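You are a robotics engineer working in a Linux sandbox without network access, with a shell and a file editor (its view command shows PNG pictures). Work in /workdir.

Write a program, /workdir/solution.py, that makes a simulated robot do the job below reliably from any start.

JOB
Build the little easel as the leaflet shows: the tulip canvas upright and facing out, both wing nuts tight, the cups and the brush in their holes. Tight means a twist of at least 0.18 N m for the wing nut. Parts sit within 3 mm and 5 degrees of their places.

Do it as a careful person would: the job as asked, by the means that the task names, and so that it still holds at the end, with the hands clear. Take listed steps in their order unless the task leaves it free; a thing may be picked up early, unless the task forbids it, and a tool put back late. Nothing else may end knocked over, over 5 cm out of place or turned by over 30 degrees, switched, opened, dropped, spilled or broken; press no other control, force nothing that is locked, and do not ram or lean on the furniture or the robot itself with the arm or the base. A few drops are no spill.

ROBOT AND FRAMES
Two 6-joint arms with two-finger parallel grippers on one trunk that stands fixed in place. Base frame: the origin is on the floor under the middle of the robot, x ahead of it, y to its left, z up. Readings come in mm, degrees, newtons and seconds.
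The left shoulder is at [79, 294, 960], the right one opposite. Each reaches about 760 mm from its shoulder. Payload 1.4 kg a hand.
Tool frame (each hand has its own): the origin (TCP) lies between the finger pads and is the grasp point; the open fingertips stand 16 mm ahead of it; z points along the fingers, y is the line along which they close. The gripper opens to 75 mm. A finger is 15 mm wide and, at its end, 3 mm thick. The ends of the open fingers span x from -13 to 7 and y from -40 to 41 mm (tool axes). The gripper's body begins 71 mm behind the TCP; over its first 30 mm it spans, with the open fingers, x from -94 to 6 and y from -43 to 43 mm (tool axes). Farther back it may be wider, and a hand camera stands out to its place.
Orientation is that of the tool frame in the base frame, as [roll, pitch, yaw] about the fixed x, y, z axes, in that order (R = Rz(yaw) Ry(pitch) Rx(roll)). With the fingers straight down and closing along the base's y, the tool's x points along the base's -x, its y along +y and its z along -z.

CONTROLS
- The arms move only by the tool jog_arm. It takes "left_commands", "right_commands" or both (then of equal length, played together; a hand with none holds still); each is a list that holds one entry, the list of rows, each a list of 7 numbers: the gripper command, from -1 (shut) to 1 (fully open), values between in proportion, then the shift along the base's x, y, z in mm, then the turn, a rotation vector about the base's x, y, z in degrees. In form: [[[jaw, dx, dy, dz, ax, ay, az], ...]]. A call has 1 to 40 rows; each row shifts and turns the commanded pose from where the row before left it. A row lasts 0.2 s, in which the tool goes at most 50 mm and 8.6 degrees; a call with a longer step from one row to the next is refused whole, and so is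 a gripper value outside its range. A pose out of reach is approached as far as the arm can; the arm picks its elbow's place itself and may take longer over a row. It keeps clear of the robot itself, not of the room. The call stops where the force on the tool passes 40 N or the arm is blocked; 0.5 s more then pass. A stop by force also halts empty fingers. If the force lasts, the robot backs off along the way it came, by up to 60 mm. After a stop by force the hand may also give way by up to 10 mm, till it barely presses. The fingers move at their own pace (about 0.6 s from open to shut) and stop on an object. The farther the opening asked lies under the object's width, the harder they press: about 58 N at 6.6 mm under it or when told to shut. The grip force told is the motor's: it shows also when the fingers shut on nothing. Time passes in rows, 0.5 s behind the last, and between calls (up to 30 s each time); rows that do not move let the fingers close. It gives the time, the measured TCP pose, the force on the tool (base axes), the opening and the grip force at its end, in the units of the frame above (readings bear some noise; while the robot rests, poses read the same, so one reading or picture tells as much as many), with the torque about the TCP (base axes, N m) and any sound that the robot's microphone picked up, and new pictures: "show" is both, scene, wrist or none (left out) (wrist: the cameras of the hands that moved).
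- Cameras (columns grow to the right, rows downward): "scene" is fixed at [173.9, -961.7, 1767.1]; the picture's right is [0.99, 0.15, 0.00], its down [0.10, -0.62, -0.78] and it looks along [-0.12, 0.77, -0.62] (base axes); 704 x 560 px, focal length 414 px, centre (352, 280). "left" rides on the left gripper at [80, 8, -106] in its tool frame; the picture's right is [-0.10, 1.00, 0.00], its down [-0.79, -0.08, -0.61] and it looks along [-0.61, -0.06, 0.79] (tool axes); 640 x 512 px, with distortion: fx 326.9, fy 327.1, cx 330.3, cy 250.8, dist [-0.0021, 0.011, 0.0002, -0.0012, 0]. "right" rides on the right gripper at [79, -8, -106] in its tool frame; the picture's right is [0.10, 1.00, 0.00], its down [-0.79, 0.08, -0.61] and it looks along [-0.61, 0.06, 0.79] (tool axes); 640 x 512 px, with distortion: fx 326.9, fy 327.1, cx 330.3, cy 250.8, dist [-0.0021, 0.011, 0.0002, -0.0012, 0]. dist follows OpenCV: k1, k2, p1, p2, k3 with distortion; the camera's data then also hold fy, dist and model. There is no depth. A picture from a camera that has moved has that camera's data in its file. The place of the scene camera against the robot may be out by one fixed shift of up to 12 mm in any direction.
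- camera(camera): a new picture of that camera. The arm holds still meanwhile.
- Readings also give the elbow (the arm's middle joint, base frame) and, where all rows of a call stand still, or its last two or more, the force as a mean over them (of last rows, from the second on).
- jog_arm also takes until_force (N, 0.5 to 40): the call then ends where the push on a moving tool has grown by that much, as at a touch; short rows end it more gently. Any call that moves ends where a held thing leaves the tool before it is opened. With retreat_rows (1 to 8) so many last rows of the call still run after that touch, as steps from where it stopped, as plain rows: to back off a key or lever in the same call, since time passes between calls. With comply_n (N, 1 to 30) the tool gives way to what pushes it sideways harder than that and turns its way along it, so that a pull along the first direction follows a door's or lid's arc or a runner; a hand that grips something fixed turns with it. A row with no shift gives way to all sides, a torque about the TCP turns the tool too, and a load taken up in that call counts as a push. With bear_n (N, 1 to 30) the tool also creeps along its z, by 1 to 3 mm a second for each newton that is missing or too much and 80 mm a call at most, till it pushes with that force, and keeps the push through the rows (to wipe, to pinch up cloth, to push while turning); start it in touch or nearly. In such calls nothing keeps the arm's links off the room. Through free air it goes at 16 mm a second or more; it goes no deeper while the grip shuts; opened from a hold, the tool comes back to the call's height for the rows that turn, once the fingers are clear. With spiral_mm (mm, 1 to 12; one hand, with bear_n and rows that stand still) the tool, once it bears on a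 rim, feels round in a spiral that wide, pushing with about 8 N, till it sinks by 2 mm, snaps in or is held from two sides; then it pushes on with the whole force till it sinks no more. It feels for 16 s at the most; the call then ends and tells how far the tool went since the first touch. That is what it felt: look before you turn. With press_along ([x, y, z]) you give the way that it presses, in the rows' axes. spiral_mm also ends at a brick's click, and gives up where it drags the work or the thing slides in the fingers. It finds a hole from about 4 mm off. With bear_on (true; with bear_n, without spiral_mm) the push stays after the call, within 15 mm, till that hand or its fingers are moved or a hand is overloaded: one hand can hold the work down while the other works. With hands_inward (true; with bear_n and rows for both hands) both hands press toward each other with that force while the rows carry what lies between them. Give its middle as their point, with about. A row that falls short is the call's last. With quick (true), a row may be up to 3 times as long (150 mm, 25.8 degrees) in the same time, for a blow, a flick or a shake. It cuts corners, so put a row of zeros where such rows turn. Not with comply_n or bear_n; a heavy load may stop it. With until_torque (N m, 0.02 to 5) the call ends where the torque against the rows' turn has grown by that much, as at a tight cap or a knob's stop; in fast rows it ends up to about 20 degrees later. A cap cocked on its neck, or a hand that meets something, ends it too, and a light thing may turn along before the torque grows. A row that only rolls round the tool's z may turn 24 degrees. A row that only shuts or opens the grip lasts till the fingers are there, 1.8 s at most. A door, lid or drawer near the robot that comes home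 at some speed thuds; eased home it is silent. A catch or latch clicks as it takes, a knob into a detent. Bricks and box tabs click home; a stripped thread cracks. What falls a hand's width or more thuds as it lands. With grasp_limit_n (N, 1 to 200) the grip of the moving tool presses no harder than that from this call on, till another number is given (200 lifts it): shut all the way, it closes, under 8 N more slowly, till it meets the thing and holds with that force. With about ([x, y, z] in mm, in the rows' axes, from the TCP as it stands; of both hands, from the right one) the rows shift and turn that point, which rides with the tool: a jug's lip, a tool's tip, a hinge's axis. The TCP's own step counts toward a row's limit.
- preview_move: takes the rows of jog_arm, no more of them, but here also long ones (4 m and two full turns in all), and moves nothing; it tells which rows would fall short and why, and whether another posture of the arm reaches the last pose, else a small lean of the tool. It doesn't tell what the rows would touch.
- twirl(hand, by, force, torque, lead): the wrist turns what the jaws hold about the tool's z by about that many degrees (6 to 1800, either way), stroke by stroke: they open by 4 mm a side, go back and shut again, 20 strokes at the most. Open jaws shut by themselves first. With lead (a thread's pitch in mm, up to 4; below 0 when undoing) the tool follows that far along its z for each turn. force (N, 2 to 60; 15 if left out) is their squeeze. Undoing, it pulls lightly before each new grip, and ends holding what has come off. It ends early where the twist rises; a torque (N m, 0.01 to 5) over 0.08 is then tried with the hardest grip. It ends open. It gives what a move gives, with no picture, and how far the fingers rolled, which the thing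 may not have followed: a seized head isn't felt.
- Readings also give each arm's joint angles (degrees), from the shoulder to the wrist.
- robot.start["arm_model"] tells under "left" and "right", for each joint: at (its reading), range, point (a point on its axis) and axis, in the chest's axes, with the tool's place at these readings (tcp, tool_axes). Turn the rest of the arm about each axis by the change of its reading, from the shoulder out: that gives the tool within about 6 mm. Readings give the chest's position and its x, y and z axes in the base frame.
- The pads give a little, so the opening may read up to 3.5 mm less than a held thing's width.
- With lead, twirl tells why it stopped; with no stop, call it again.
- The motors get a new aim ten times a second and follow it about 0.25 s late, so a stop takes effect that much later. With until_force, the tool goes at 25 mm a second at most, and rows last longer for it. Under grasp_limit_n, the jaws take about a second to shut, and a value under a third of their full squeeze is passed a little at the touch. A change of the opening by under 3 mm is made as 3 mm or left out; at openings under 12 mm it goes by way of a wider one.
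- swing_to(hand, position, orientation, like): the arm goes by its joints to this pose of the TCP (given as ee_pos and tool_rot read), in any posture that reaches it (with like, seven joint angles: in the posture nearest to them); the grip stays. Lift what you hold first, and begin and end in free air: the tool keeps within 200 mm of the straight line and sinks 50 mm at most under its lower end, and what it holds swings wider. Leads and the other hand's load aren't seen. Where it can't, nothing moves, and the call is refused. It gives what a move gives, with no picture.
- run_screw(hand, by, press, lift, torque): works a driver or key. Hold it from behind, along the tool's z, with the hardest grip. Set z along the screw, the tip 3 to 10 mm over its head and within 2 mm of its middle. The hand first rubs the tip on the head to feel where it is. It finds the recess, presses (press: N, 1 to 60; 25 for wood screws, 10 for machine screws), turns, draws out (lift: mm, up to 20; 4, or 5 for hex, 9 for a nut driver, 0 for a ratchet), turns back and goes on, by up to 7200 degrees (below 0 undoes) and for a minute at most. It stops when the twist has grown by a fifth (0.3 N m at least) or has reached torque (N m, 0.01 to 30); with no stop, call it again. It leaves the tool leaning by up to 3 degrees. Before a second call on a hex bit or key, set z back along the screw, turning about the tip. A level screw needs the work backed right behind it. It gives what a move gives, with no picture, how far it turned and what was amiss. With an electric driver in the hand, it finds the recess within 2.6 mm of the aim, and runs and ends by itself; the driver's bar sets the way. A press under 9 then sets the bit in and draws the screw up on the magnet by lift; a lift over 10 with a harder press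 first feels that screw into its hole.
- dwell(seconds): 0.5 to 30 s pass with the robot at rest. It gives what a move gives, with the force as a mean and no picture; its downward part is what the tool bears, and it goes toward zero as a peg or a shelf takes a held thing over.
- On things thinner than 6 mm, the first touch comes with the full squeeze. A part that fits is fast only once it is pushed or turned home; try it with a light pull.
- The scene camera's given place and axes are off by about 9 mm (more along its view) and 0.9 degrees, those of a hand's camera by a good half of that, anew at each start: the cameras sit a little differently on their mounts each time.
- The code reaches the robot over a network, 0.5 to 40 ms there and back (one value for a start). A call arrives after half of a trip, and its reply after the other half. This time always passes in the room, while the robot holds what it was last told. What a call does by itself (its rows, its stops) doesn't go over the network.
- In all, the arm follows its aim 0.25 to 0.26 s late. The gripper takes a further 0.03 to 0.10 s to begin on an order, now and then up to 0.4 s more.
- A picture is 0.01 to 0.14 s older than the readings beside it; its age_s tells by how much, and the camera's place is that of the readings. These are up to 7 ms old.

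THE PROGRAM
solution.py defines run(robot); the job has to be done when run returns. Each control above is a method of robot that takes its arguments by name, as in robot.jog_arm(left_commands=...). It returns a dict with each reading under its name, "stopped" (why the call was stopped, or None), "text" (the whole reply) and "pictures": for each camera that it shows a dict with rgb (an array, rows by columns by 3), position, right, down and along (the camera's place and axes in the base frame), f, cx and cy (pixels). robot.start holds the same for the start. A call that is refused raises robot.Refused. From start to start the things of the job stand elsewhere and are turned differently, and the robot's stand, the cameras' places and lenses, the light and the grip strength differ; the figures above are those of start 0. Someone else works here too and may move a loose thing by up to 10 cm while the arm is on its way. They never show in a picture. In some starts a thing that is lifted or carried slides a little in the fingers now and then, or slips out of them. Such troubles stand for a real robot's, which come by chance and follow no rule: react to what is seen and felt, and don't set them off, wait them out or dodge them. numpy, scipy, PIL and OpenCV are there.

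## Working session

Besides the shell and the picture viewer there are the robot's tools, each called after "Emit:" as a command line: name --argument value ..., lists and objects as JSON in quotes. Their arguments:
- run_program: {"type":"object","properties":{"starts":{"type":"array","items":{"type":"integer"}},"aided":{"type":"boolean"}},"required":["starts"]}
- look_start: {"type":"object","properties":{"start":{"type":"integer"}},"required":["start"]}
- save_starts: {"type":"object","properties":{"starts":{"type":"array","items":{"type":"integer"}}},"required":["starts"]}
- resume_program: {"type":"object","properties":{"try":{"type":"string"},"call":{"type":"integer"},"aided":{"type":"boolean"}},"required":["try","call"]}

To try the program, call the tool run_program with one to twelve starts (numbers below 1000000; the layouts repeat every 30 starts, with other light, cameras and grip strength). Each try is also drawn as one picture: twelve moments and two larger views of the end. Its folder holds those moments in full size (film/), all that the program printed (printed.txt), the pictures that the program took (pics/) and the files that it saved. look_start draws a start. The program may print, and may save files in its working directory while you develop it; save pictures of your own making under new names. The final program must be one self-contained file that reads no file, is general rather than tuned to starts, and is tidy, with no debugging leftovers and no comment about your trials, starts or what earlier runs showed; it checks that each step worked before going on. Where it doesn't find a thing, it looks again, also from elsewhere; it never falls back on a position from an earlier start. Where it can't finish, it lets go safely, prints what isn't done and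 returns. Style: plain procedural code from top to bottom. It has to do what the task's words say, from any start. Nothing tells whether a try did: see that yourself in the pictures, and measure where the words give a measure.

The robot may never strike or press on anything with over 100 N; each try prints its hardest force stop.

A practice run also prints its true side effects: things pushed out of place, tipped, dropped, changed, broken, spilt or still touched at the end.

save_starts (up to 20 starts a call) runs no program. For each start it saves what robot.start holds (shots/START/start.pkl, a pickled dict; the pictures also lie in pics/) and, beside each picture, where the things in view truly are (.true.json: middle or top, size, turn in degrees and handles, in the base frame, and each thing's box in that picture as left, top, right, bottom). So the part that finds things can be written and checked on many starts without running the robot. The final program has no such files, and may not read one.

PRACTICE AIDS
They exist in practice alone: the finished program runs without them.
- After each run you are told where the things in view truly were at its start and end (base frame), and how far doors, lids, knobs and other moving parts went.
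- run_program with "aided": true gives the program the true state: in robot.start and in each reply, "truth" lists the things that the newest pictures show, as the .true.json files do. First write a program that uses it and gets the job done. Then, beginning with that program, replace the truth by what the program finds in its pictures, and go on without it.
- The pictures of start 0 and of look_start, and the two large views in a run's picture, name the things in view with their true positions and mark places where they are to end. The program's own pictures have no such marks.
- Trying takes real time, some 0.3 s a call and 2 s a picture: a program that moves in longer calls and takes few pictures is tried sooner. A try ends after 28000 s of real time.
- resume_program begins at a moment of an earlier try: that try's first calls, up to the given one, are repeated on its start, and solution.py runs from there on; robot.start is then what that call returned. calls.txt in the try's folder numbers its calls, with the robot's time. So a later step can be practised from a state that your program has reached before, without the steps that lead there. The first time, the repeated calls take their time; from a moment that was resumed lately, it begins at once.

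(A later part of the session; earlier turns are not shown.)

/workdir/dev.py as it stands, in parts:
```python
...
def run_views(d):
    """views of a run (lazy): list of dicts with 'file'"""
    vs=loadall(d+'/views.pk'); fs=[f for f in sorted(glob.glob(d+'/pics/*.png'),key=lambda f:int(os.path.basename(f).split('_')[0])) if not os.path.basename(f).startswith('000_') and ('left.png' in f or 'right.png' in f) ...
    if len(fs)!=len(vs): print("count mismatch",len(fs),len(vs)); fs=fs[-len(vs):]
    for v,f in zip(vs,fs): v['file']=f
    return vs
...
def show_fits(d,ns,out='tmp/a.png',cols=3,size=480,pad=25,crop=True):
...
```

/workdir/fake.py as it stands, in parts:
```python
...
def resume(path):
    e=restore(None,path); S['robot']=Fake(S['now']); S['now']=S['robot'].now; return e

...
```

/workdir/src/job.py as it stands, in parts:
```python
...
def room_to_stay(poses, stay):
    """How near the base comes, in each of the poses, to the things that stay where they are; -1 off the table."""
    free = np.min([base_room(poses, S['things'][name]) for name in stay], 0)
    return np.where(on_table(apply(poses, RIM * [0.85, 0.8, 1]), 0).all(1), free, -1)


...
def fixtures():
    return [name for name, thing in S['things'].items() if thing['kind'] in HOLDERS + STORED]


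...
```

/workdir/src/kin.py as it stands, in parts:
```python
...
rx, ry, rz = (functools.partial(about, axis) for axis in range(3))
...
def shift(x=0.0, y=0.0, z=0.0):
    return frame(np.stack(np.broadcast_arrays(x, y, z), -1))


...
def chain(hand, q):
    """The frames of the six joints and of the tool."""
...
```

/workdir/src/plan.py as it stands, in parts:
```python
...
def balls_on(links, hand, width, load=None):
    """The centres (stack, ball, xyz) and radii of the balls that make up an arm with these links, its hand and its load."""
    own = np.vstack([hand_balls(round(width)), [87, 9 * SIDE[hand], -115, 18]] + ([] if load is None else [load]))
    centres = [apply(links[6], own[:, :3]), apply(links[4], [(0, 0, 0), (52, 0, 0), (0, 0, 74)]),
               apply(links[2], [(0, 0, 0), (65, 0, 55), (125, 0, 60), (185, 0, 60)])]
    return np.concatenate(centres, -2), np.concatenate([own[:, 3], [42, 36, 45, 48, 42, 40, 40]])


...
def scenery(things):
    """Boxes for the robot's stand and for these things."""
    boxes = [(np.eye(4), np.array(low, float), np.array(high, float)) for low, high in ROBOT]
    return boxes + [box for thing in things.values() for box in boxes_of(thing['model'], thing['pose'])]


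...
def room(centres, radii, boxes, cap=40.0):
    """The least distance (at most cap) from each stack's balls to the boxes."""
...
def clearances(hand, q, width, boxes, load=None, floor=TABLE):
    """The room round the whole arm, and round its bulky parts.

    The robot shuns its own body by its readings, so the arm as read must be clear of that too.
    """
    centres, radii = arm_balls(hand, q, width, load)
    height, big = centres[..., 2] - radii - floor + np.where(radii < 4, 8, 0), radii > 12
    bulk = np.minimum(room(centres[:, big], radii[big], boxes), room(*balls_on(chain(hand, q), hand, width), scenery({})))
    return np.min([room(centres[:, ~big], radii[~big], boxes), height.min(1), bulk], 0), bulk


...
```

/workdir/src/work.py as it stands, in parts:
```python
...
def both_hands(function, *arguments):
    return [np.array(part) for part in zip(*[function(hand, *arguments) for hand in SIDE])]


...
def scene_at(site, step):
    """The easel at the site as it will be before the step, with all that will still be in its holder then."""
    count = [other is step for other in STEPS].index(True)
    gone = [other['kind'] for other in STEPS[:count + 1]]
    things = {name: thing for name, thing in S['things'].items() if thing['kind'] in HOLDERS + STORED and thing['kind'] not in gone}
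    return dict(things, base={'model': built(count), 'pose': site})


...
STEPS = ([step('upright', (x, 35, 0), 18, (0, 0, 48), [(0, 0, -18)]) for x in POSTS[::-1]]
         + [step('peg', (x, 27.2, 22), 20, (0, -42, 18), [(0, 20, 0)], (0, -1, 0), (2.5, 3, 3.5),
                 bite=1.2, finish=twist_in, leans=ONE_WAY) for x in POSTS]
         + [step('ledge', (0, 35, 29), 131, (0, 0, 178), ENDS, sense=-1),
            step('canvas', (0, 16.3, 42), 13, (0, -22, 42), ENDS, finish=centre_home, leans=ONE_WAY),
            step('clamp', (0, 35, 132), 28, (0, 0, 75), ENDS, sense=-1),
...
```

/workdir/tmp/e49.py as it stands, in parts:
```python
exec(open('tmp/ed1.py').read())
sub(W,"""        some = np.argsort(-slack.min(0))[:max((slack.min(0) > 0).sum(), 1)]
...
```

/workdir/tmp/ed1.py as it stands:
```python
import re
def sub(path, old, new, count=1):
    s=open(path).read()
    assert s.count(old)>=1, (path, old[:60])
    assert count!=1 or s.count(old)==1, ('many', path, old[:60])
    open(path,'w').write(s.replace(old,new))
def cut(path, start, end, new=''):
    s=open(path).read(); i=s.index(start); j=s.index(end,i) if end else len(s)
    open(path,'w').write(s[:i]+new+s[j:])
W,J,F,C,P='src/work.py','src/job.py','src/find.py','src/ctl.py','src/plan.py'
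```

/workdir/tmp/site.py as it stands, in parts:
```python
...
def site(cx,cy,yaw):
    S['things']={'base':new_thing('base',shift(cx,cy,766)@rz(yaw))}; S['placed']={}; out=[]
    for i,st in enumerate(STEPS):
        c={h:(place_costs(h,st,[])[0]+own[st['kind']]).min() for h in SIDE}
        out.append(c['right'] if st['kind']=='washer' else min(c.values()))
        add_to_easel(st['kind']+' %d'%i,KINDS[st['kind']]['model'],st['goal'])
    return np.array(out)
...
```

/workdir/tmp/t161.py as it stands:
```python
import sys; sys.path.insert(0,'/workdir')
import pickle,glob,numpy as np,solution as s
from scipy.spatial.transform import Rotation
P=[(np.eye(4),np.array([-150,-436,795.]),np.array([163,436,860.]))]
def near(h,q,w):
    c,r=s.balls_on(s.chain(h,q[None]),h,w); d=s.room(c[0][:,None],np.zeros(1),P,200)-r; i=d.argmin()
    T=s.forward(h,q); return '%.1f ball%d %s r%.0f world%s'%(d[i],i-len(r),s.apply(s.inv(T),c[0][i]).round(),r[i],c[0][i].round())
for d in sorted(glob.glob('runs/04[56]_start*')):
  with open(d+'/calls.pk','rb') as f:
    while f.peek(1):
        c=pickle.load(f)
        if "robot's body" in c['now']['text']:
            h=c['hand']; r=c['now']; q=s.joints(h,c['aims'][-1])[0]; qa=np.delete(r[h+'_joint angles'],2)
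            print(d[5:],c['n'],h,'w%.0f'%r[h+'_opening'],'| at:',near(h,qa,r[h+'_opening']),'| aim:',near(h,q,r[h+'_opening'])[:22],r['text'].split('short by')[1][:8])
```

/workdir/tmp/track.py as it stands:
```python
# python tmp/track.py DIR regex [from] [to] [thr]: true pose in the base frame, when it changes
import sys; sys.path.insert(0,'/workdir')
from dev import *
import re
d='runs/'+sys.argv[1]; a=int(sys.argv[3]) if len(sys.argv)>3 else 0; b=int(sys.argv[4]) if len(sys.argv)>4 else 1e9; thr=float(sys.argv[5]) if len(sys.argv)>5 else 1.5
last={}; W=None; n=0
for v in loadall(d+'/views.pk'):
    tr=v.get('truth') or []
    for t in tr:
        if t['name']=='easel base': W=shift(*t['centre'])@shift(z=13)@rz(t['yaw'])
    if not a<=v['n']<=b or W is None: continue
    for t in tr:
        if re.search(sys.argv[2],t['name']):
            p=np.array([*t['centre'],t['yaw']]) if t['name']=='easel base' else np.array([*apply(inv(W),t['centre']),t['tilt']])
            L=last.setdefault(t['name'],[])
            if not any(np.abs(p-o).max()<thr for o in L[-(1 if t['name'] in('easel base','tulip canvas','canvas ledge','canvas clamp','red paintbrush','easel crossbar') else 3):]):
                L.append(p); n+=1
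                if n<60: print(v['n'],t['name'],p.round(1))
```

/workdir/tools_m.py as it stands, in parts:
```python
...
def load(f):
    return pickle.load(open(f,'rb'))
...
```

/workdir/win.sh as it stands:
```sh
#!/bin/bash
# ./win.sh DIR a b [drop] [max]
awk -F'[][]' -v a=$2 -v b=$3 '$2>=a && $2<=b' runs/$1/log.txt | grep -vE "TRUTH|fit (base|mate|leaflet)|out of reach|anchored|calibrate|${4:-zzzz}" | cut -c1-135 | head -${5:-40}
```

```bash
cd /workdir && export OMP_NUM_THREADS=1; sed -i "s/near(h,qa,r\[h+'_opening'\])/near(h,qa,75)/; s/near(h,q,r\[h+'_opening'\])\[:22\],r\['text'\].split('short by')\[1\]\[:8\]/near(h,q,75)[:12],r['text'].split('robot')[1][:40]/; s/04\[56\]/04[346]/" tmp/t161.py; python tmp/t161.py | awk '$4!="w74" && $4!="w75"' | cut -c1-170 | head -40
```

```text
043_start107 233 left w0 | at: 3.5 ball-70 [  4. -39.  14.] r2 world[169.  68. 812.] | aim: -18.8 ball-6 's body; short by 7.0 mm and 1.0 degrees
043_start107 248 left w31 | at: 1.5 ball-32 [ -6. -49. -48.] r12 world[177.  50. 854.] | aim: -4.5 ball-36 's body; short by 3.0 mm and 3.0 degrees
043_start107 253 right w32 | at: 1.0 ball-41 [-41.  46. -35.] r9 world[173.  95. 863.] | aim: -9.0 ball-29 's body; short by 4.0 mm and 0.0 degrees
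043_start107 258 left w31 | at: 2.0 ball-30 [-80. -50. -66.] r13 world[178. -50. 856.] | aim: -11.0 ball-3 's body; short by 7.0 mm and 1.0 degrees
043_start118 220 left w0 | at: 1.5 ball-70 [  4. -39.  14.] r2 world[163.  25. 864.] | aim: -11.5 ball-7 's body; short by 7.0 mm and 0.0 degrees
043_start118 239 right w0 | at: 3.5 ball-69 [ 4. 39. 14.] r2 world[169.  59. 827.] | aim: -19.8 ball-6 's body; short by 3.0 mm and 4.0 degrees
043_start118 246 right w0 | at: -25.0 ball-47 [-33.  44. -22.] r6 world[143.  45. 819.] | aim: -28.0 ball-3 's body; short by 5.0 mm and 0.0 degrees
043_start118 248 right w0 | at: -25.0 ball-47 [-33.  44. -22.] r6 world[143.  45. 818.] | aim: -31.0 ball-3 's body; short by 11.0 mm and 1.0 degree
043_start118 250 right w0 | at: -26.0 ball-47 [-33.  43. -22.] r6 world[142.  46. 818.] | aim: -32.0 ball-4 's body; short by 13.0 mm and 1.0 degree
043_start118 252 right w0 | at: -27.0 ball-47 [-33.  44. -22.] r6 world[142.  47. 817.] | aim: -5.0 ball-45 's body; short by 4.0 mm and 0.0 degrees
043_start95 160 left w31 | at: 0.5 ball-71 [-4. 39. 14.] r2 world[148. 405. 863.] | aim: -0.8 ball-57 's body; short by 4.0 mm and 4.0 degrees
043_start98 992 left w32 | at: -5.0 ball-8 [  87.    9. -115.] r18 world[175.  -3. 866.] | aim: -4.0 ball-8  's body; short by 4.0 mm and 0.0 degrees
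043_start98 994 left w32 | at: -6.0 ball-8 [  87.    9. -115.] r18 world[175.  -3. 865.] | aim: -3.0 ball-8  's body; short by 22.0 mm and 2.0 degree
043_start98 998 left w32 | at: -6.0 ball-8 [  87.    9. -115.] r18 world[175.  -3. 865.] | aim: -6.0 ball-8  's body; short by 15.0 mm and 2.0 degree
043_start98 1000 left w32 | at: -6.0 ball-8 [  87.    9. -115.] r18 world[174.  -3. 865.] | aim: -10.0 ball-8 's body; short by 16.0 mm and 4.0 degree
043_start98 1002 left w32 | at: -6.0 ball-8 [  87.    9. -115.] r18 world[174.  -3. 865.] | aim: -13.0 ball-8 's body; short by 18.0 mm and 4.0 degree
043_start98 1004 left w32 | at: -6.0 ball-8 [  87.    9. -115.] r18 world[174.  -3. 865.] | aim: -16.0 ball-8 's body; short by 21.0 mm and 5.0 degree
043_start98 1006 left w32 | at: -6.0 ball-8 [  87.    9. -115.] r18 world[174.  -3. 865.] | aim: -15.0 ball-8 's body; short by 23.0 mm and 4.0 degree
043_start98 1008 left w32 | at: -6.0 ball-8 [  87.    9. -115.] r18 world[174.  -3. 865.] | aim: -12.0 ball-8 's body; short by 14.0 mm and 2.0 degree
043_start98 1010 left w32 | at: -6.0 ball-8 [  87.    9. -115.] r18 world[174.  -3. 865.] | aim: -11.0 ball-8 's body; short by 21.0 mm and 2.0 degree
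043_start98 1014 left w32 | at: -6.0 ball-8 [  87.    9. -115.] r18 world[174.  -3. 865.] | aim: -16.0 ball-8 's body; short by 25.0 mm and 1.0 degree
043_start98 1016 left w32 | at: -6.0 ball-8 [  87.    9. -115.] r18 world[174.  -3. 865.] | aim: -17.0 ball-8 's body; short by 28.0 mm and 2.0 degree
043_start98 1018 left w32 | at: -6.0 ball-8 [  87.    9. -115.] r18 world[174.  -3. 865.] | aim: -18.0 ball-8 's body; short by 29.0 mm and 2.0 degree
043_start98 1020 left w32 | at: -6.0 ball-8 [  87.    9. -115.] r18 world[174.  -3. 865.] | aim: -19.0 ball-8 's body; short by 21.0 mm and 2.0 degree
043_start98 1022 left w32 | at: -6.0 ball-8 [  87.    9. -115.] r18 world[174.  -3. 865.] | aim: -17.0 ball-8 's body; short by 22.0 mm and 3.0 degree
043_start98 1024 left w32 | at: -6.0 ball-8 [  87.    9. -115.] r18 world[174.  -3. 865.] | aim: -16.0 ball-8 's body; short by 24.0 mm and 3.0 degree
043_start98 1026 left w32 | at: -6.0 ball-8 [  87.    9. -115.] r18 world[174.  -3. 865.] | aim: -15.0 ball-8 's body; short by 21.0 mm and 2.0 degree
043_start98 1030 left w32 | at: -6.0 ball-8 [  87.    9. -115.] r18 world[174.  -3. 865.] | aim: -13.0 ball-8 's body; short by 24.0 mm and 3.0 degree
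043_start98 1032 left w32 | at: -6.0 ball-8 [  87.    9. -115.] r18 world[174.  -3. 865.] | aim: -10.0 ball-8 's body; short by 25.0 mm and 4.0 degree
043_start98 1034 left w32 | at: -6.0 ball-8 [  87.    9. -115.] r18 world[174.  -3. 865.] | aim: -7.0 ball-8  's body; short by 26.0 mm and 5.0 degree
043_start98 1036 left w32 | at: -6.0 ball-8 [  87.    9. -115.] r18 world[174.  -3. 865.] | aim: -5.0 ball-8  's body; short by 27.0 mm and 5.0 degree
043_start98 1038 left w32 | at: -6.0 ball-8 [  87.    9. -115.] r18 world[174.  -3. 865.] | aim: -25.0 ball-8 's body; short by 22.0 mm and 3.0 degree
043_start98 1040 left w32 | at: -6.0 ball-8 [  87.    9. -115.] r18 world[174.  -3. 865.] | aim: -15.0 ball-8 's body; short by 24.0 mm and 3.0 degree
043_start98 1042 left w32 | at: -6.0 ball-8 [  87.    9. -115.] r18 world[174.  -3. 865.] | aim: -9.0 ball-8  's body; short by 28.0 mm and 3.0 degree
043_start98 1046 left w32 | at: -6.0 ball-8 [  87.    9. -115.] r18 world[174.  -3. 865.] | aim: -2.0 ball-9  's body; short by 23.0 mm and 2.0 degree
043_start98 1048 left w32 | at: -6.0 ball-8 [  87.    9. -115.] r18 world[174.  -3. 865.] | aim: -4.0 ball-9  's body; short by 25.0 mm and 2.0 degree
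043_start98 1050 left w32 | at: -6.0 ball-8 [  87.    9. -115.] r18 world[174.  -3. 865.] | aim: -5.0 ball-9  's body; short by 24.0 mm and 2.0 degree
043_start98 1052 left w32 | at: -6.0 ball-8 [  87.    9. -115.] r18 world[174.  -3. 865.] | aim: -2.0 ball-9  's body; short by 27.0 mm and 2.0 degree
043_start98 1054 left w32 | at: -6.0 ball-8 [  87.    9. -115.] r18 world[174.  -3. 865.] | aim: -6.0 ball-8  's body; short by 28.0 mm and 3.0 degree
043_start98 1056 left w32 | at: -6.0 ball-8 [  87.    9. -115.] r18 world[174.  -3. 865.] | aim: 0.0 ball-9 [ 's body; short by 24.0 mm and 3.0 degreeTraceback (most recent call last):
  File "/workdir/tmp/t161.py", line 9, in <module>
    with open(d+'/calls.pk','rb') as f:
         ~~~~^^^^^^^^^^^^^^^^^^^^
FileNotFoundError: [Errno 2] No such file or directory: 'runs/044_start0/calls.pk'
```

```bash
cd /workdir && export OMP_NUM_THREADS=1; sed -i "s/04\[346\]/046/; s/r\['text'\].split('robot')\[1\]\[:40\]//" tmp/t161.py; python tmp/t161.py | cut -c1-120 | head -12; cat > tmp/e50.py <<'E'
exec(open('tmp/ed1.py').read())
sub(P,"The robot shuns its own body by its readings, so the arm as read must be clear of that too.","The robot shuns its own body by its readings and as if its fingers were open, so that arm must be clear of it too.")
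sub(P,"room(*balls_on(chain(hand, q), hand, width), scenery({})))","room(*balls_on(chain(hand, q), hand, 71), scenery({})))")
E
python tmp/e50.py; ./win.sh 046_start155 0 52 "fit|settle|calibrate|mount" 30 | cut -c1-600 | grep -v "locate" | head -8; ./win.sh 046_start178 940 975 "settle" 30 | cut -c1-200 | head -24
```

```text
046_start160 752 left w0 | at: -6.5 ball-70 [  4. -39.  14.] r2 world[157. 142. 837.] | aim: -14.8 ball-5
046_start160 767 left w0 | at: 1.0 ball-48 [-33. -44. -22.] r6 world[169.  90. 864.] | aim: -12.8 ball-6
046_start160 785 left w0 | at: 15.5 ball-70 [  4. -39.  14.] r2 world[181.  40. 825.] | aim: -13.8 ball-5
046_start160 804 right w0 | at: 3.5 ball-69 [ 4. 39. 14.] r2 world[168.  46. 840.] | aim: -24.5 ball-6
046_start160 821 left w0 | at: 1.5 ball-70 [  4. -39.  15.] r2 world[166. 164. 794.] | aim: -13.8 ball-6
046_start167 228 left w0 | at: 3.5 ball-70 [  4. -39.  14.] r2 world[169. -54. 808.] | aim: -15.8 ball-5
046_start167 899 right w29 | at: -9.0 ball-24 [ -7. -50. -66.] r13 world[ 167. -327.  839.] | aim: -11.0 ball-2
046_start178 133 left w75 | at: -3.5 ball-70 [  4. -39.  14.] r2 world[161. 374. 797.] | aim: 43.0 ball-63
046_start178 228 left w0 | at: 1.5 ball-70 [  4. -39.  14.] r2 world[167.   9. 842.] | aim: -5.5 ball-70
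[44] base [402. 150.] -90.0 [(232, np.float32(0.95)), (104, np.float32(0.97)), (284, np.float32(0.93)), (196, np.float32(1.0)), (120, n
[44] base [423.14 167.21] -91.27 [(232, np.float32(0.95)), (104, np.float32(0.97)), (284, np.float32(0.93)), (196, np.float32(1.0)), (1
[44] base [423.15 167.23] -91.27 [(232, np.float32(0.95)), (104, np.float32(0.97)), (284, np.float32(0.93)), (196, np.float32(1.0)), (1
[44] tulips {-1: [np.float64(0.0)], 1: [0.0, np.float32(0.046704274), np.float32(0.05099843), np.float32(0.00676026), np.float32(0.0579
[46] things {'base': [423.0, 167.0, -91.0], 'leaflet': [583.0, 253.0, -82.0], 'ledge': [379.0, -214.0, 95.0], 'rack': [465.0, -32.0, -0
[46] sites [423. 167.] -91: inf [415. 140.] -80: inf [400. 180.] -90: inf [385. 160.] -90: inf [400. 140.] -110: inf [415. 160.] -100: 
[46] TROUBLE the base cannot be slid to a place within reach 
[47] TROUBLE the base cannot be slid to a place within reach 
[943]   fit cup 1 n 158 sup 0.93 [ 2.44  1.53  0.44  0.12  0.06 -0.  ]
[947] gripped cup 1 32.6 8.7 [-0.1  -0.49 -0.45]
[948] lifted [-1.57 -0.73 -1.83 -0.06  0.    0.27]
[951]   fit held cup 1 n 105 sup 0.9 [-0.21  0.27 -0.6   0.08 -0.13  0.01]
[951] line_up [-1.09  0.4  -1.92  0.1   0.2   0.07  0.39  0.19  0.5  -0.06 -0.13 -0.  ] [0.66 0.41 1.34 0.46 0.49 0.46]
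[951] leans [11.04 22.57 11.71  0.71] [ 0.88 17.92 17.26  2.1 ] [1, 2, 0, 3]
[954]   fit held cup 1 n 105 sup 0.91 [-0.33  0.32 -0.39  0.21 -0.12  0.03]
[954] line_up [-1.31  0.28 -1.58  0.18  0.28  0.04  0.42  0.16  0.38 -0.18 -0.12 -0.  ] [0.62 0.33 1.3  0.45 0.49 0.47]
[958] entered? 0 -7.99
[959] home? 0.12 [-1.56  0.28  0.12]
[960] pushed 2.5 0.07 [-1.71  0.13  0.07] [-0.01  0.25  0.05] [-0.8, -1.1, 2.2]
[961] eased 1.11 [-0.48  0.29  1.11]
[966]   fit placed cup 1 n 93 sup 0.99 [   0.34    0.01   -0.15   -1.03   -0.26 -150.  ]
[966] placed cup 1 right 0.92 93 0.99 [ 0.34  0.01 -0.15] 0.36
[966] === FIT brush right 0.87
[969]   fit brush n 52 sup 0.33 [ 3.82 -0.46  0.03  0.06  0.14 -0.  ]
[969] TROUBLE the brush is not where it was 
[973]   fit brush n 13 sup 1.0 [ 3.36 -1.19 -0.    0.01  0.   -0.01]
[973]   fit brush n 12 sup 1.0 [ 0.73 -0.61 -0.    0.01 -0.   -0.  ]
[973]   fit brush n 9 sup 0.78 [ 2.95  3.21 -0.    0.    0.    5.31]
[973]   fit brush n 0 sup 0.0 [ 0.04  1.11 -0.52  0.15  0.04  0.1 ]
[973]   fit brush n 62 sup 0.77 [-6.76 10.08 -0.27 -0.01 -0.01  3.04]
[973]   fit brush n 49 sup 0.76 [-3.13 -1.84 -0.13  0.    0.   -7.85]
[973]   fit brush n 38 sup 0.79 [ 7.58  4.18  0.1  -0.01 -0.01 -4.62]
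```

```bash
cd /workdir && export OMP_NUM_THREADS=1; ./win.sh 046_start178 972 975 "settle|fit" 30 | cut -c1-200 | head -8; python - <<'E'
import dev, pickle, numpy as np
S,now,_=pickle.load(open('runs/046_start178/state_973.pk','rb')); print(S['things']['brush']['pose'].round(2), S['things']['rack']['pose'].round(2))
for v in dev.run_views('runs/046_start178'):
    if v['n']>960 or v['n']<40: print(v['n'],[(t['centre'],t['tilt']) for t in v['truth'] if 'brush' in t['name']])
dev.show_fits('runs/046_start178',[969,973],'tmp/a.png',2,500,120)
E
grep "sites\|things" runs/046_start155/log.txt | cut -c1-1100; sed -n 1,61p src/models.py | grep -n -i "brush\|rack"
```

```text
[973] locate brush [0.76 0.55] [0.72 0.46] [0.69 0.46] [0.67 0.53]
[973] === MOVE brush left inf 0.0 None
[974] === MOVE brush left inf 0.0 None
[974] === MOVE brush left inf 0.0 None
[974] === MOVE brush left inf 0.0 None
[974] === MOVE brush left inf 0.0 None
[974] === MOVE brush left inf 0.0 None
[974] === MOVE brush left inf 0.0 None
[[  -0.     -0.7    -0.71  589.9 ]
 [   0.     -0.71    0.7  -185.55]
 [  -1.      0.      0.    744.8 ]
 [   0.      0.      0.      1.  ]] [[  1.     0.     0.   464.41]
 [ -0.     1.     0.   -81.19]
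 [  0.     0.     1.   740.  ]
 [  0.     0.     0.     1.  ]]
4 [([465.0, -80.0, 809.0], 0)]
6 [([465.0, -80.0, 809.0], 0)]
8 [([465.0, -80.0, 809.0], 0)]
10 [([465.0, -80.0, 809.0], 0)]
12 [([465.0, -80.0, 809.0], 0)]
14 [([465.0, -80.0, 809.0], 0)]
16 [([465.0, -80.0, 809.0], 0)]
18 [([465.0, -80.0, 809.0], 0)]
20 [([465.0, -80.0, 809.0], 0)]
22 [([465.0, -80.0, 809.0], 0)]
25 [([465.0, -80.0, 809.0], 0)]
27 [([465.0, -80.0, 809.0], 0)]
29 [([465.0, -80.0, 809.0], 0)]
31 [([465.0, -80.0, 809.0], 0)]
33 [([465.0, -80.0, 809.0], 0)]
35 [([465.0, -80.0, 809.0], 0)]
37 [([465.0, -80.0, 809.0], 0)]
39 [([465.0, -80.0, 809.0], 0)]
966 []
969 [([467.0, -84.0, 809.0], 5)]
973 [([467.0, -84.0, 809.0], 5)]
[46] things {'base': [423.0, 167.0, -91.0], 'leaflet': [583.0, 253.0, -82.0], 'ledge': [379.0, -214.0, 95.0], 'rack': [465.0, -32.0, -0.0], 'brush': [465.0, -32.0, -0.0], 'washer 1': [465.0, -87.0, -0.0], 'washer 2': [464.0, -132.0, -0.0], 'clamp': [400.0, 415.0, -89.0], 'upright 1': [297.0, 348.0, 91.0], 'upright 2': [178.0, 337.0, 90.0], 'crossbar': [249.0, -237.0, 166.0], 'stand': [477.0, 408.0, 90.0], 'canvas': [477.0, 408.0, -90.0], 'cup 1': [199.0, 190.0, 165.0], 'cup 2': [539.0, -144.0, -45.0], 'peg 1': [278.0, 245.0, -65.0], 'peg 2': [228.0, 42.0, 92.0], 'nut 1': [277.0, -155.0, 21.0], 'nut 2': [538.0, -17.0, 127.0]} [[ 138. -430.]
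[46] sites [423. 167.] -91: inf [415. 140.] -80: inf [400. 180.] -90: inf [385. 160.] -90: inf [400. 140.] -110: inf [415. 160.] -100: inf [430. 180.] -90: inf [415. 200.] -70: inf [400. 180.] -100: inf [385. 200.] -100: inf [385. 120.] -110: inf [415. 140.] -70: inf [385. 160.] -100: inf [430. 160.] -70: inf [400. 180.] -80: inf [385. 100.] -110: inf [430. 180.] -100: inf [415. 160.] -110: inf [415. 200.] -100: inf [400. 140.] -70: inf [400. 180.] -110: inf [430. 180.] -70: inf [385. 160.] -110: inf [415. 160.] -90: inf [385. 200.] -90: inf [430. 180.] -110: inf [415. 200.] -110: inf [385. 140.] -70: inf [385. 180.] -70: inf [400. 160.] -70: inf [430. 160.] -80: inf [385. 140.] -110: inf [385. 220.] -110: inf [385. 140.] -80: inf [415. 180.] -70: inf [400. 220.] -70: inf [430. -80.] -90: 92.1 [385. 200.] -80: inf [385. 180.] -110: inf [430. 160.] -90: inf
57:BRUSH = shape(2, rod((0, 0, 0), (0, 0, 82), 4.8), {'solids': rod((0, 0, 82), (0, 0, 130), 4.5)['solids']})
60:RACK = shape(2, block(-22, 22, -20, 20, 0, 30), block(-22, 22, -120, -20, 0, 8), block(-18, 18, -60.3, -49.7, 8, 16),
```

View /workdir/tmp/a.png

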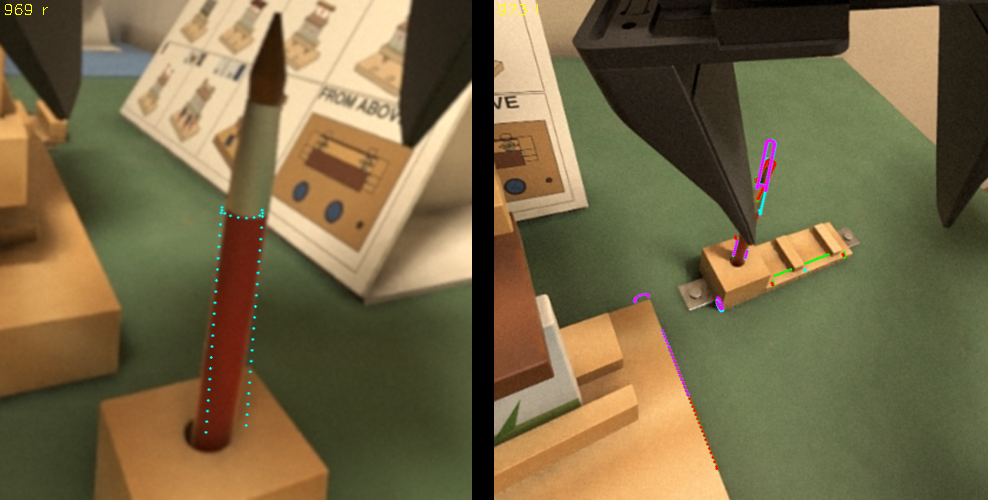

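```bash
cd /workdir && export OMP_NUM_THREADS=1; cat > tmp/s7.py <<'E'
import sys
exec(open('/workdir/sim.py').read().split("if __name__")[0])
resume(sys.argv[1]); S['done']=0
def why(site):
    if room_to_stay(site[None],fixtures())[0]<=9: return 'x'
    for step in STEPS[2:4]+STEPS[:2]+STEPS[4:]:
        things, kind = scene_at(site, step), step['kind']
        if kind=='peg' and np.isinf(both_hands(pinch_costs,step,things,3)[0].min()): return ('p' if np.isfinite(both_hands(pinch_costs,step,things,2)[0].min()) else 'P')+'+-'[step['goal'][0,3]<0]
        if np.isinf(both_hands(place_costs, step, things)[0].min()): return kind[:2]+'+-'[step['goal'][0,3]<0]
    return 'OK'
ys=range(*map(int,sys.argv[2].split(',')))
for yaw in map(int,sys.argv[3].split(',')):
    print(yaw,' '.join('%4d'%y for y in ys))
    for x in range(375,401,5): print(x,' '.join('%4s'%why(shift(x,y,766)@rz(yaw)) for y in ys),flush=True)
E
sed -i "s/\['goal'\]\[0,3\]<0\]/['goal'][0,3].item()<0]/g" tmp/s7.py; (timeout 500 python tmp/s7.py runs/046_start155/state_46.pk 100,221,10 -100,-95 > tmp/s7a.txt 2>&1 &) ; timeout 500 python tmp/s7.py runs/046_start155/state_46.pk 100,221,10 -90,-85; sleep 5; cat tmp/s7a.txt
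```

```text
-90  100  110  120  130  140  150  160  170  180  190  200  210  220
375    x    x    x    x    x  pe-   p-   P-   p-   P-   P-   P-   P-
380    x    x    x    x    x  pe-   p-   P-   P-   P-   P-    x    x
385    x    x    x    x    x   OK   p-   P-   P-   P-   P-    x    x
390    x    x    x    x    x   p+   p+   P-   P-   P-   P-    x    x
395    x    x    x    x    x   P+   P+   P-   P-   P-    x    x    x
400    x    x    x    x    x   P+   P+   P-   P-   P-    x    x    x
-85  100  110  120  130  140  150  160  170  180  190  200  210  220
375    x    x    x    x  pe-  pe-  pe-  pe-   p-   P-  pe-  pe-  pe-
380    x    x    x    x  pe-  pe-  pe-  pe-  pe-   P-   P-  pe-  pe-
385    x    x    x    x   P+   P+  pe-  pe-  pe-   P-   P-  pe-    x
390    x    x    x    x   P+   P+   P+   P+   P+   P-   P-    x    x
395    x    x    x    x   P+   P+   P+   P+   P+   P-    x    x    x
400    x    x    x    x   P+   P+   P+   P+   P+   p-    x    x    x
-100  100  110  120  130  140  150  160  170  180  190  200  210  220
375    x    x   P-   P-   P-   P-   P-   P-   P-   P-   P-   P-    x
380    x    x    x   P-   P-   P-   P-   P-   P-   P-   P-   P-    x
385    x    x    x    x   P-   P-   P-   P-   P-   P-   P-   P-    x
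390    x    x    x    x    x    x   P-   P-   P-   P-   P-   P-    x
395    x    x    x    x    x    x   P-   P-   P-   P-   P-   P-    x
400    x    x    x    x    x    x   P-   P-   P-   P-   P-    x    x
-95  100  110  120  130  140  150  160  170  180  190  200  210  220
375    x    x    x    x   P-   P-   P-   P-   P-   P-   P-   P-    x
380    x    x    x    x    x   P-   P-   P-   P-   P-   P-    x    x
385    x    x    x    x    x   P-   P-   P-   P-   P-   P-    x    x
390    x    x    x    x    x    x   P-   P-   P-   P-   P-    x    x
395    x    x    x    x    x    x   P-   P-   P-   P-   P-    x    x
400    x    x    x    x    x   P-   P-   P-   P-   P-   P-    x    x
```

```bash
cd /workdir && export OMP_NUM_THREADS=1; ./win.sh 046_start167 515 545 "settle" 14 | cut -c1-170; python tmp/track.py 046_start167 tulip 0 560 1.5 | tail -5; ./win.sh 046_start167 890 905 "fit" 14 | cut -c1-220;  ./win.sh 046_start178 240 275 "fit|settle" 24 | cut -c1-170; ./win.sh 046_start158 125 145 "fit" 14 | cut -c1-170
```

```text
[518]   fit held ledge n 96 sup 0.74 [ 0.19  0.2  -0.42 -0.22  0.67 -0.17]
[518]   fit ledge n 261 sup 0.85 [ 0.54 -0.62 -0.42  0.2  -0.05 -0.12]
[518] line_up [ 0.74 -3.13 -0.42 -0.02 -0.04 -0.08 -0.44  0.56 -0.81  0.05  0.64  0.3 ] [0.75 0.69 1.02 0.35 0.29 0.43]
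[521] entered? 6 -9.89
[522] home? -0.17 [-1.28  0.27 -0.35]
[523] pushed 2.5 -1.08 [-2.1   0.18 -1.26] [ 0.18  0.04 -0.19] [-1.4, -0.4, 0.6]
[524] eased -0.25 [-1.38 -0.06 -0.34]
[529]   fit placed ledge n 203 sup 0.8 [-0.47  0.07  0.44 -0.35 -0.18 -0.06]
[529] placed ledge left 0.92 203 0.8 [-0.47  0.07  0.44] 0.27
[529] === FIT canvas left 2.66
[532]   fit canvas n 59 sup 0.33 [-2.32 -1.49  0.41  0.   -0.02 -1.31]
[532] TROUBLE the canvas is not where it was 
[536]   fit canvas n 160 sup 0.33 [-5.86  5.17 -0.58  0.25 -0.06 -6.24]
[536]   fit canvas n 166 sup 0.51 [-7.77  0.68  0.55  0.28 -0.4   6.53]
135 tulip canvas [-128.8  123.7   24.     0. ]
180 tulip canvas [-125.6  125.5   24.     0. ]
345 tulip canvas [-127.3  120.8   24.     6. ]
363 tulip canvas [-134.   120.1   24.    12. ]
559 tulip canvas [  8.   -7.2 138.    0. ]
[894] screwed 2190.34
[894] === FIT nut 1 right 3.55
[900]   settle [ 0.35  0.43 18.  ]
[901] TROUBLE the right hand was held up 
[902] === FIT nut 1 right 4.16
[242] locate peg 1 [0.88 1.59] [0.88 0.6 ] [0.62 1.2 ] [0.34 1.59]
[242] === MOVE ledge right 15.24 0.0 [ 441.99 -391.21]
[251] gripped ledge 50.5 55.8 [0.74 0.02 0.85]
[252] lifted [-1.86 -0.49 -2.28 -0.06  0.46  0.32]
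[253] !! right stopped in row 8 (right hand): the held thing left the tool; the commanded pose is now the measured one []
[254] TROUBLE the ledge slipped out of the fingers 
[258] locate ledge [0.87 1.  ] [0.54 0.96] [0.55 0.73] [0.44 0.88]
[258] === MOVE ledge right 15.25 0.0 [ 441.99 -391.21]
[265] gripped ledge 50.5 56.0 [ 0.14 -0.31  0.32]
[266] lifted [-1.58 -0.91 -3.51 -0.33  0.4  -0.13]
[267] !! right stopped in row 15 (right hand): the held thing left the tool; the commanded pose is now the measured one []
[268] TROUBLE the ledge slipped out of the fingers 
[272] locate ledge [0.94 1.34] [0.94 1.16] [0.94 0.98] [0.94 0.6 ]
[272] === FIT peg 1 right 7.03
[126] slid [-4.16  8.77 11.55  2.1   3.    1.3 ]
[129] easel moved [-3.47  1.41  2.74]
[129] slide plan 4.19 [400.45 -31.52 406.2  -47.1  415.   -80.  ] [] [('right', 31, np.float64(2.4))]
[135]   settle [0.66 0.39 3.58] [ 0.09 -0.23  0.82]
[138]   settle [-0.78 -1.18  0.44] [-1.36 -0.42 -0.33] [-0.88  0.41  0.05]
[139] gripped base 56.4 50.7 [0.84 0.18 0.51]
[140] !! right stopped in row 29 (right hand): the held thing left the tool; the commanded pose is now the measured one []
[141] TROUBLE the base slipped out of the fingers 
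[145] locate base [1.   1.13] [1.   0.94] [1.  0.9] [1.   0.83]
[145] slide plan 3.57 [407.68 -36.52 410.16 -57.68 415.   -80.  ] [] [('right', 31, np.float64(2.4))]
```

```bash
cd /workdir && wc -l src/*.py && ls runs | tail -15
```

```text
046: slide force loop, push pose refinement, tipped cup; starts 155,160,167,178,161,173,158,170,179,176
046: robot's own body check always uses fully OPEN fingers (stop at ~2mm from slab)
   255 src/ctl.py
    28 src/dev0.py
    29 src/dev1.py
    65 src/dev2.py
    20 src/dev3.py
     9 src/dev4.py
    45 src/devlog.py
   287 src/find.py
   371 src/job.py
   185 src/kin.py
    61 src/models.py
    62 src/parts.py
   134 src/plan.py
    20 src/t1.py
    59 src/t2.py
    24 src/t3.py
    16 src/t4.py
     7 src/t5.py
    33 src/t6.py
    53 src/t7.py
    26 src/t8.py
    28 src/t9.py
   265 src/vis.py
  1116 src/work.py
  3198 total
045_start141
045_start142
045_start144
045_start145
045_start147
046_start155
046_start158
046_start160
046_start161
046_start167
046_start170
046_start173
046_start176
046_start178
046_start179
```

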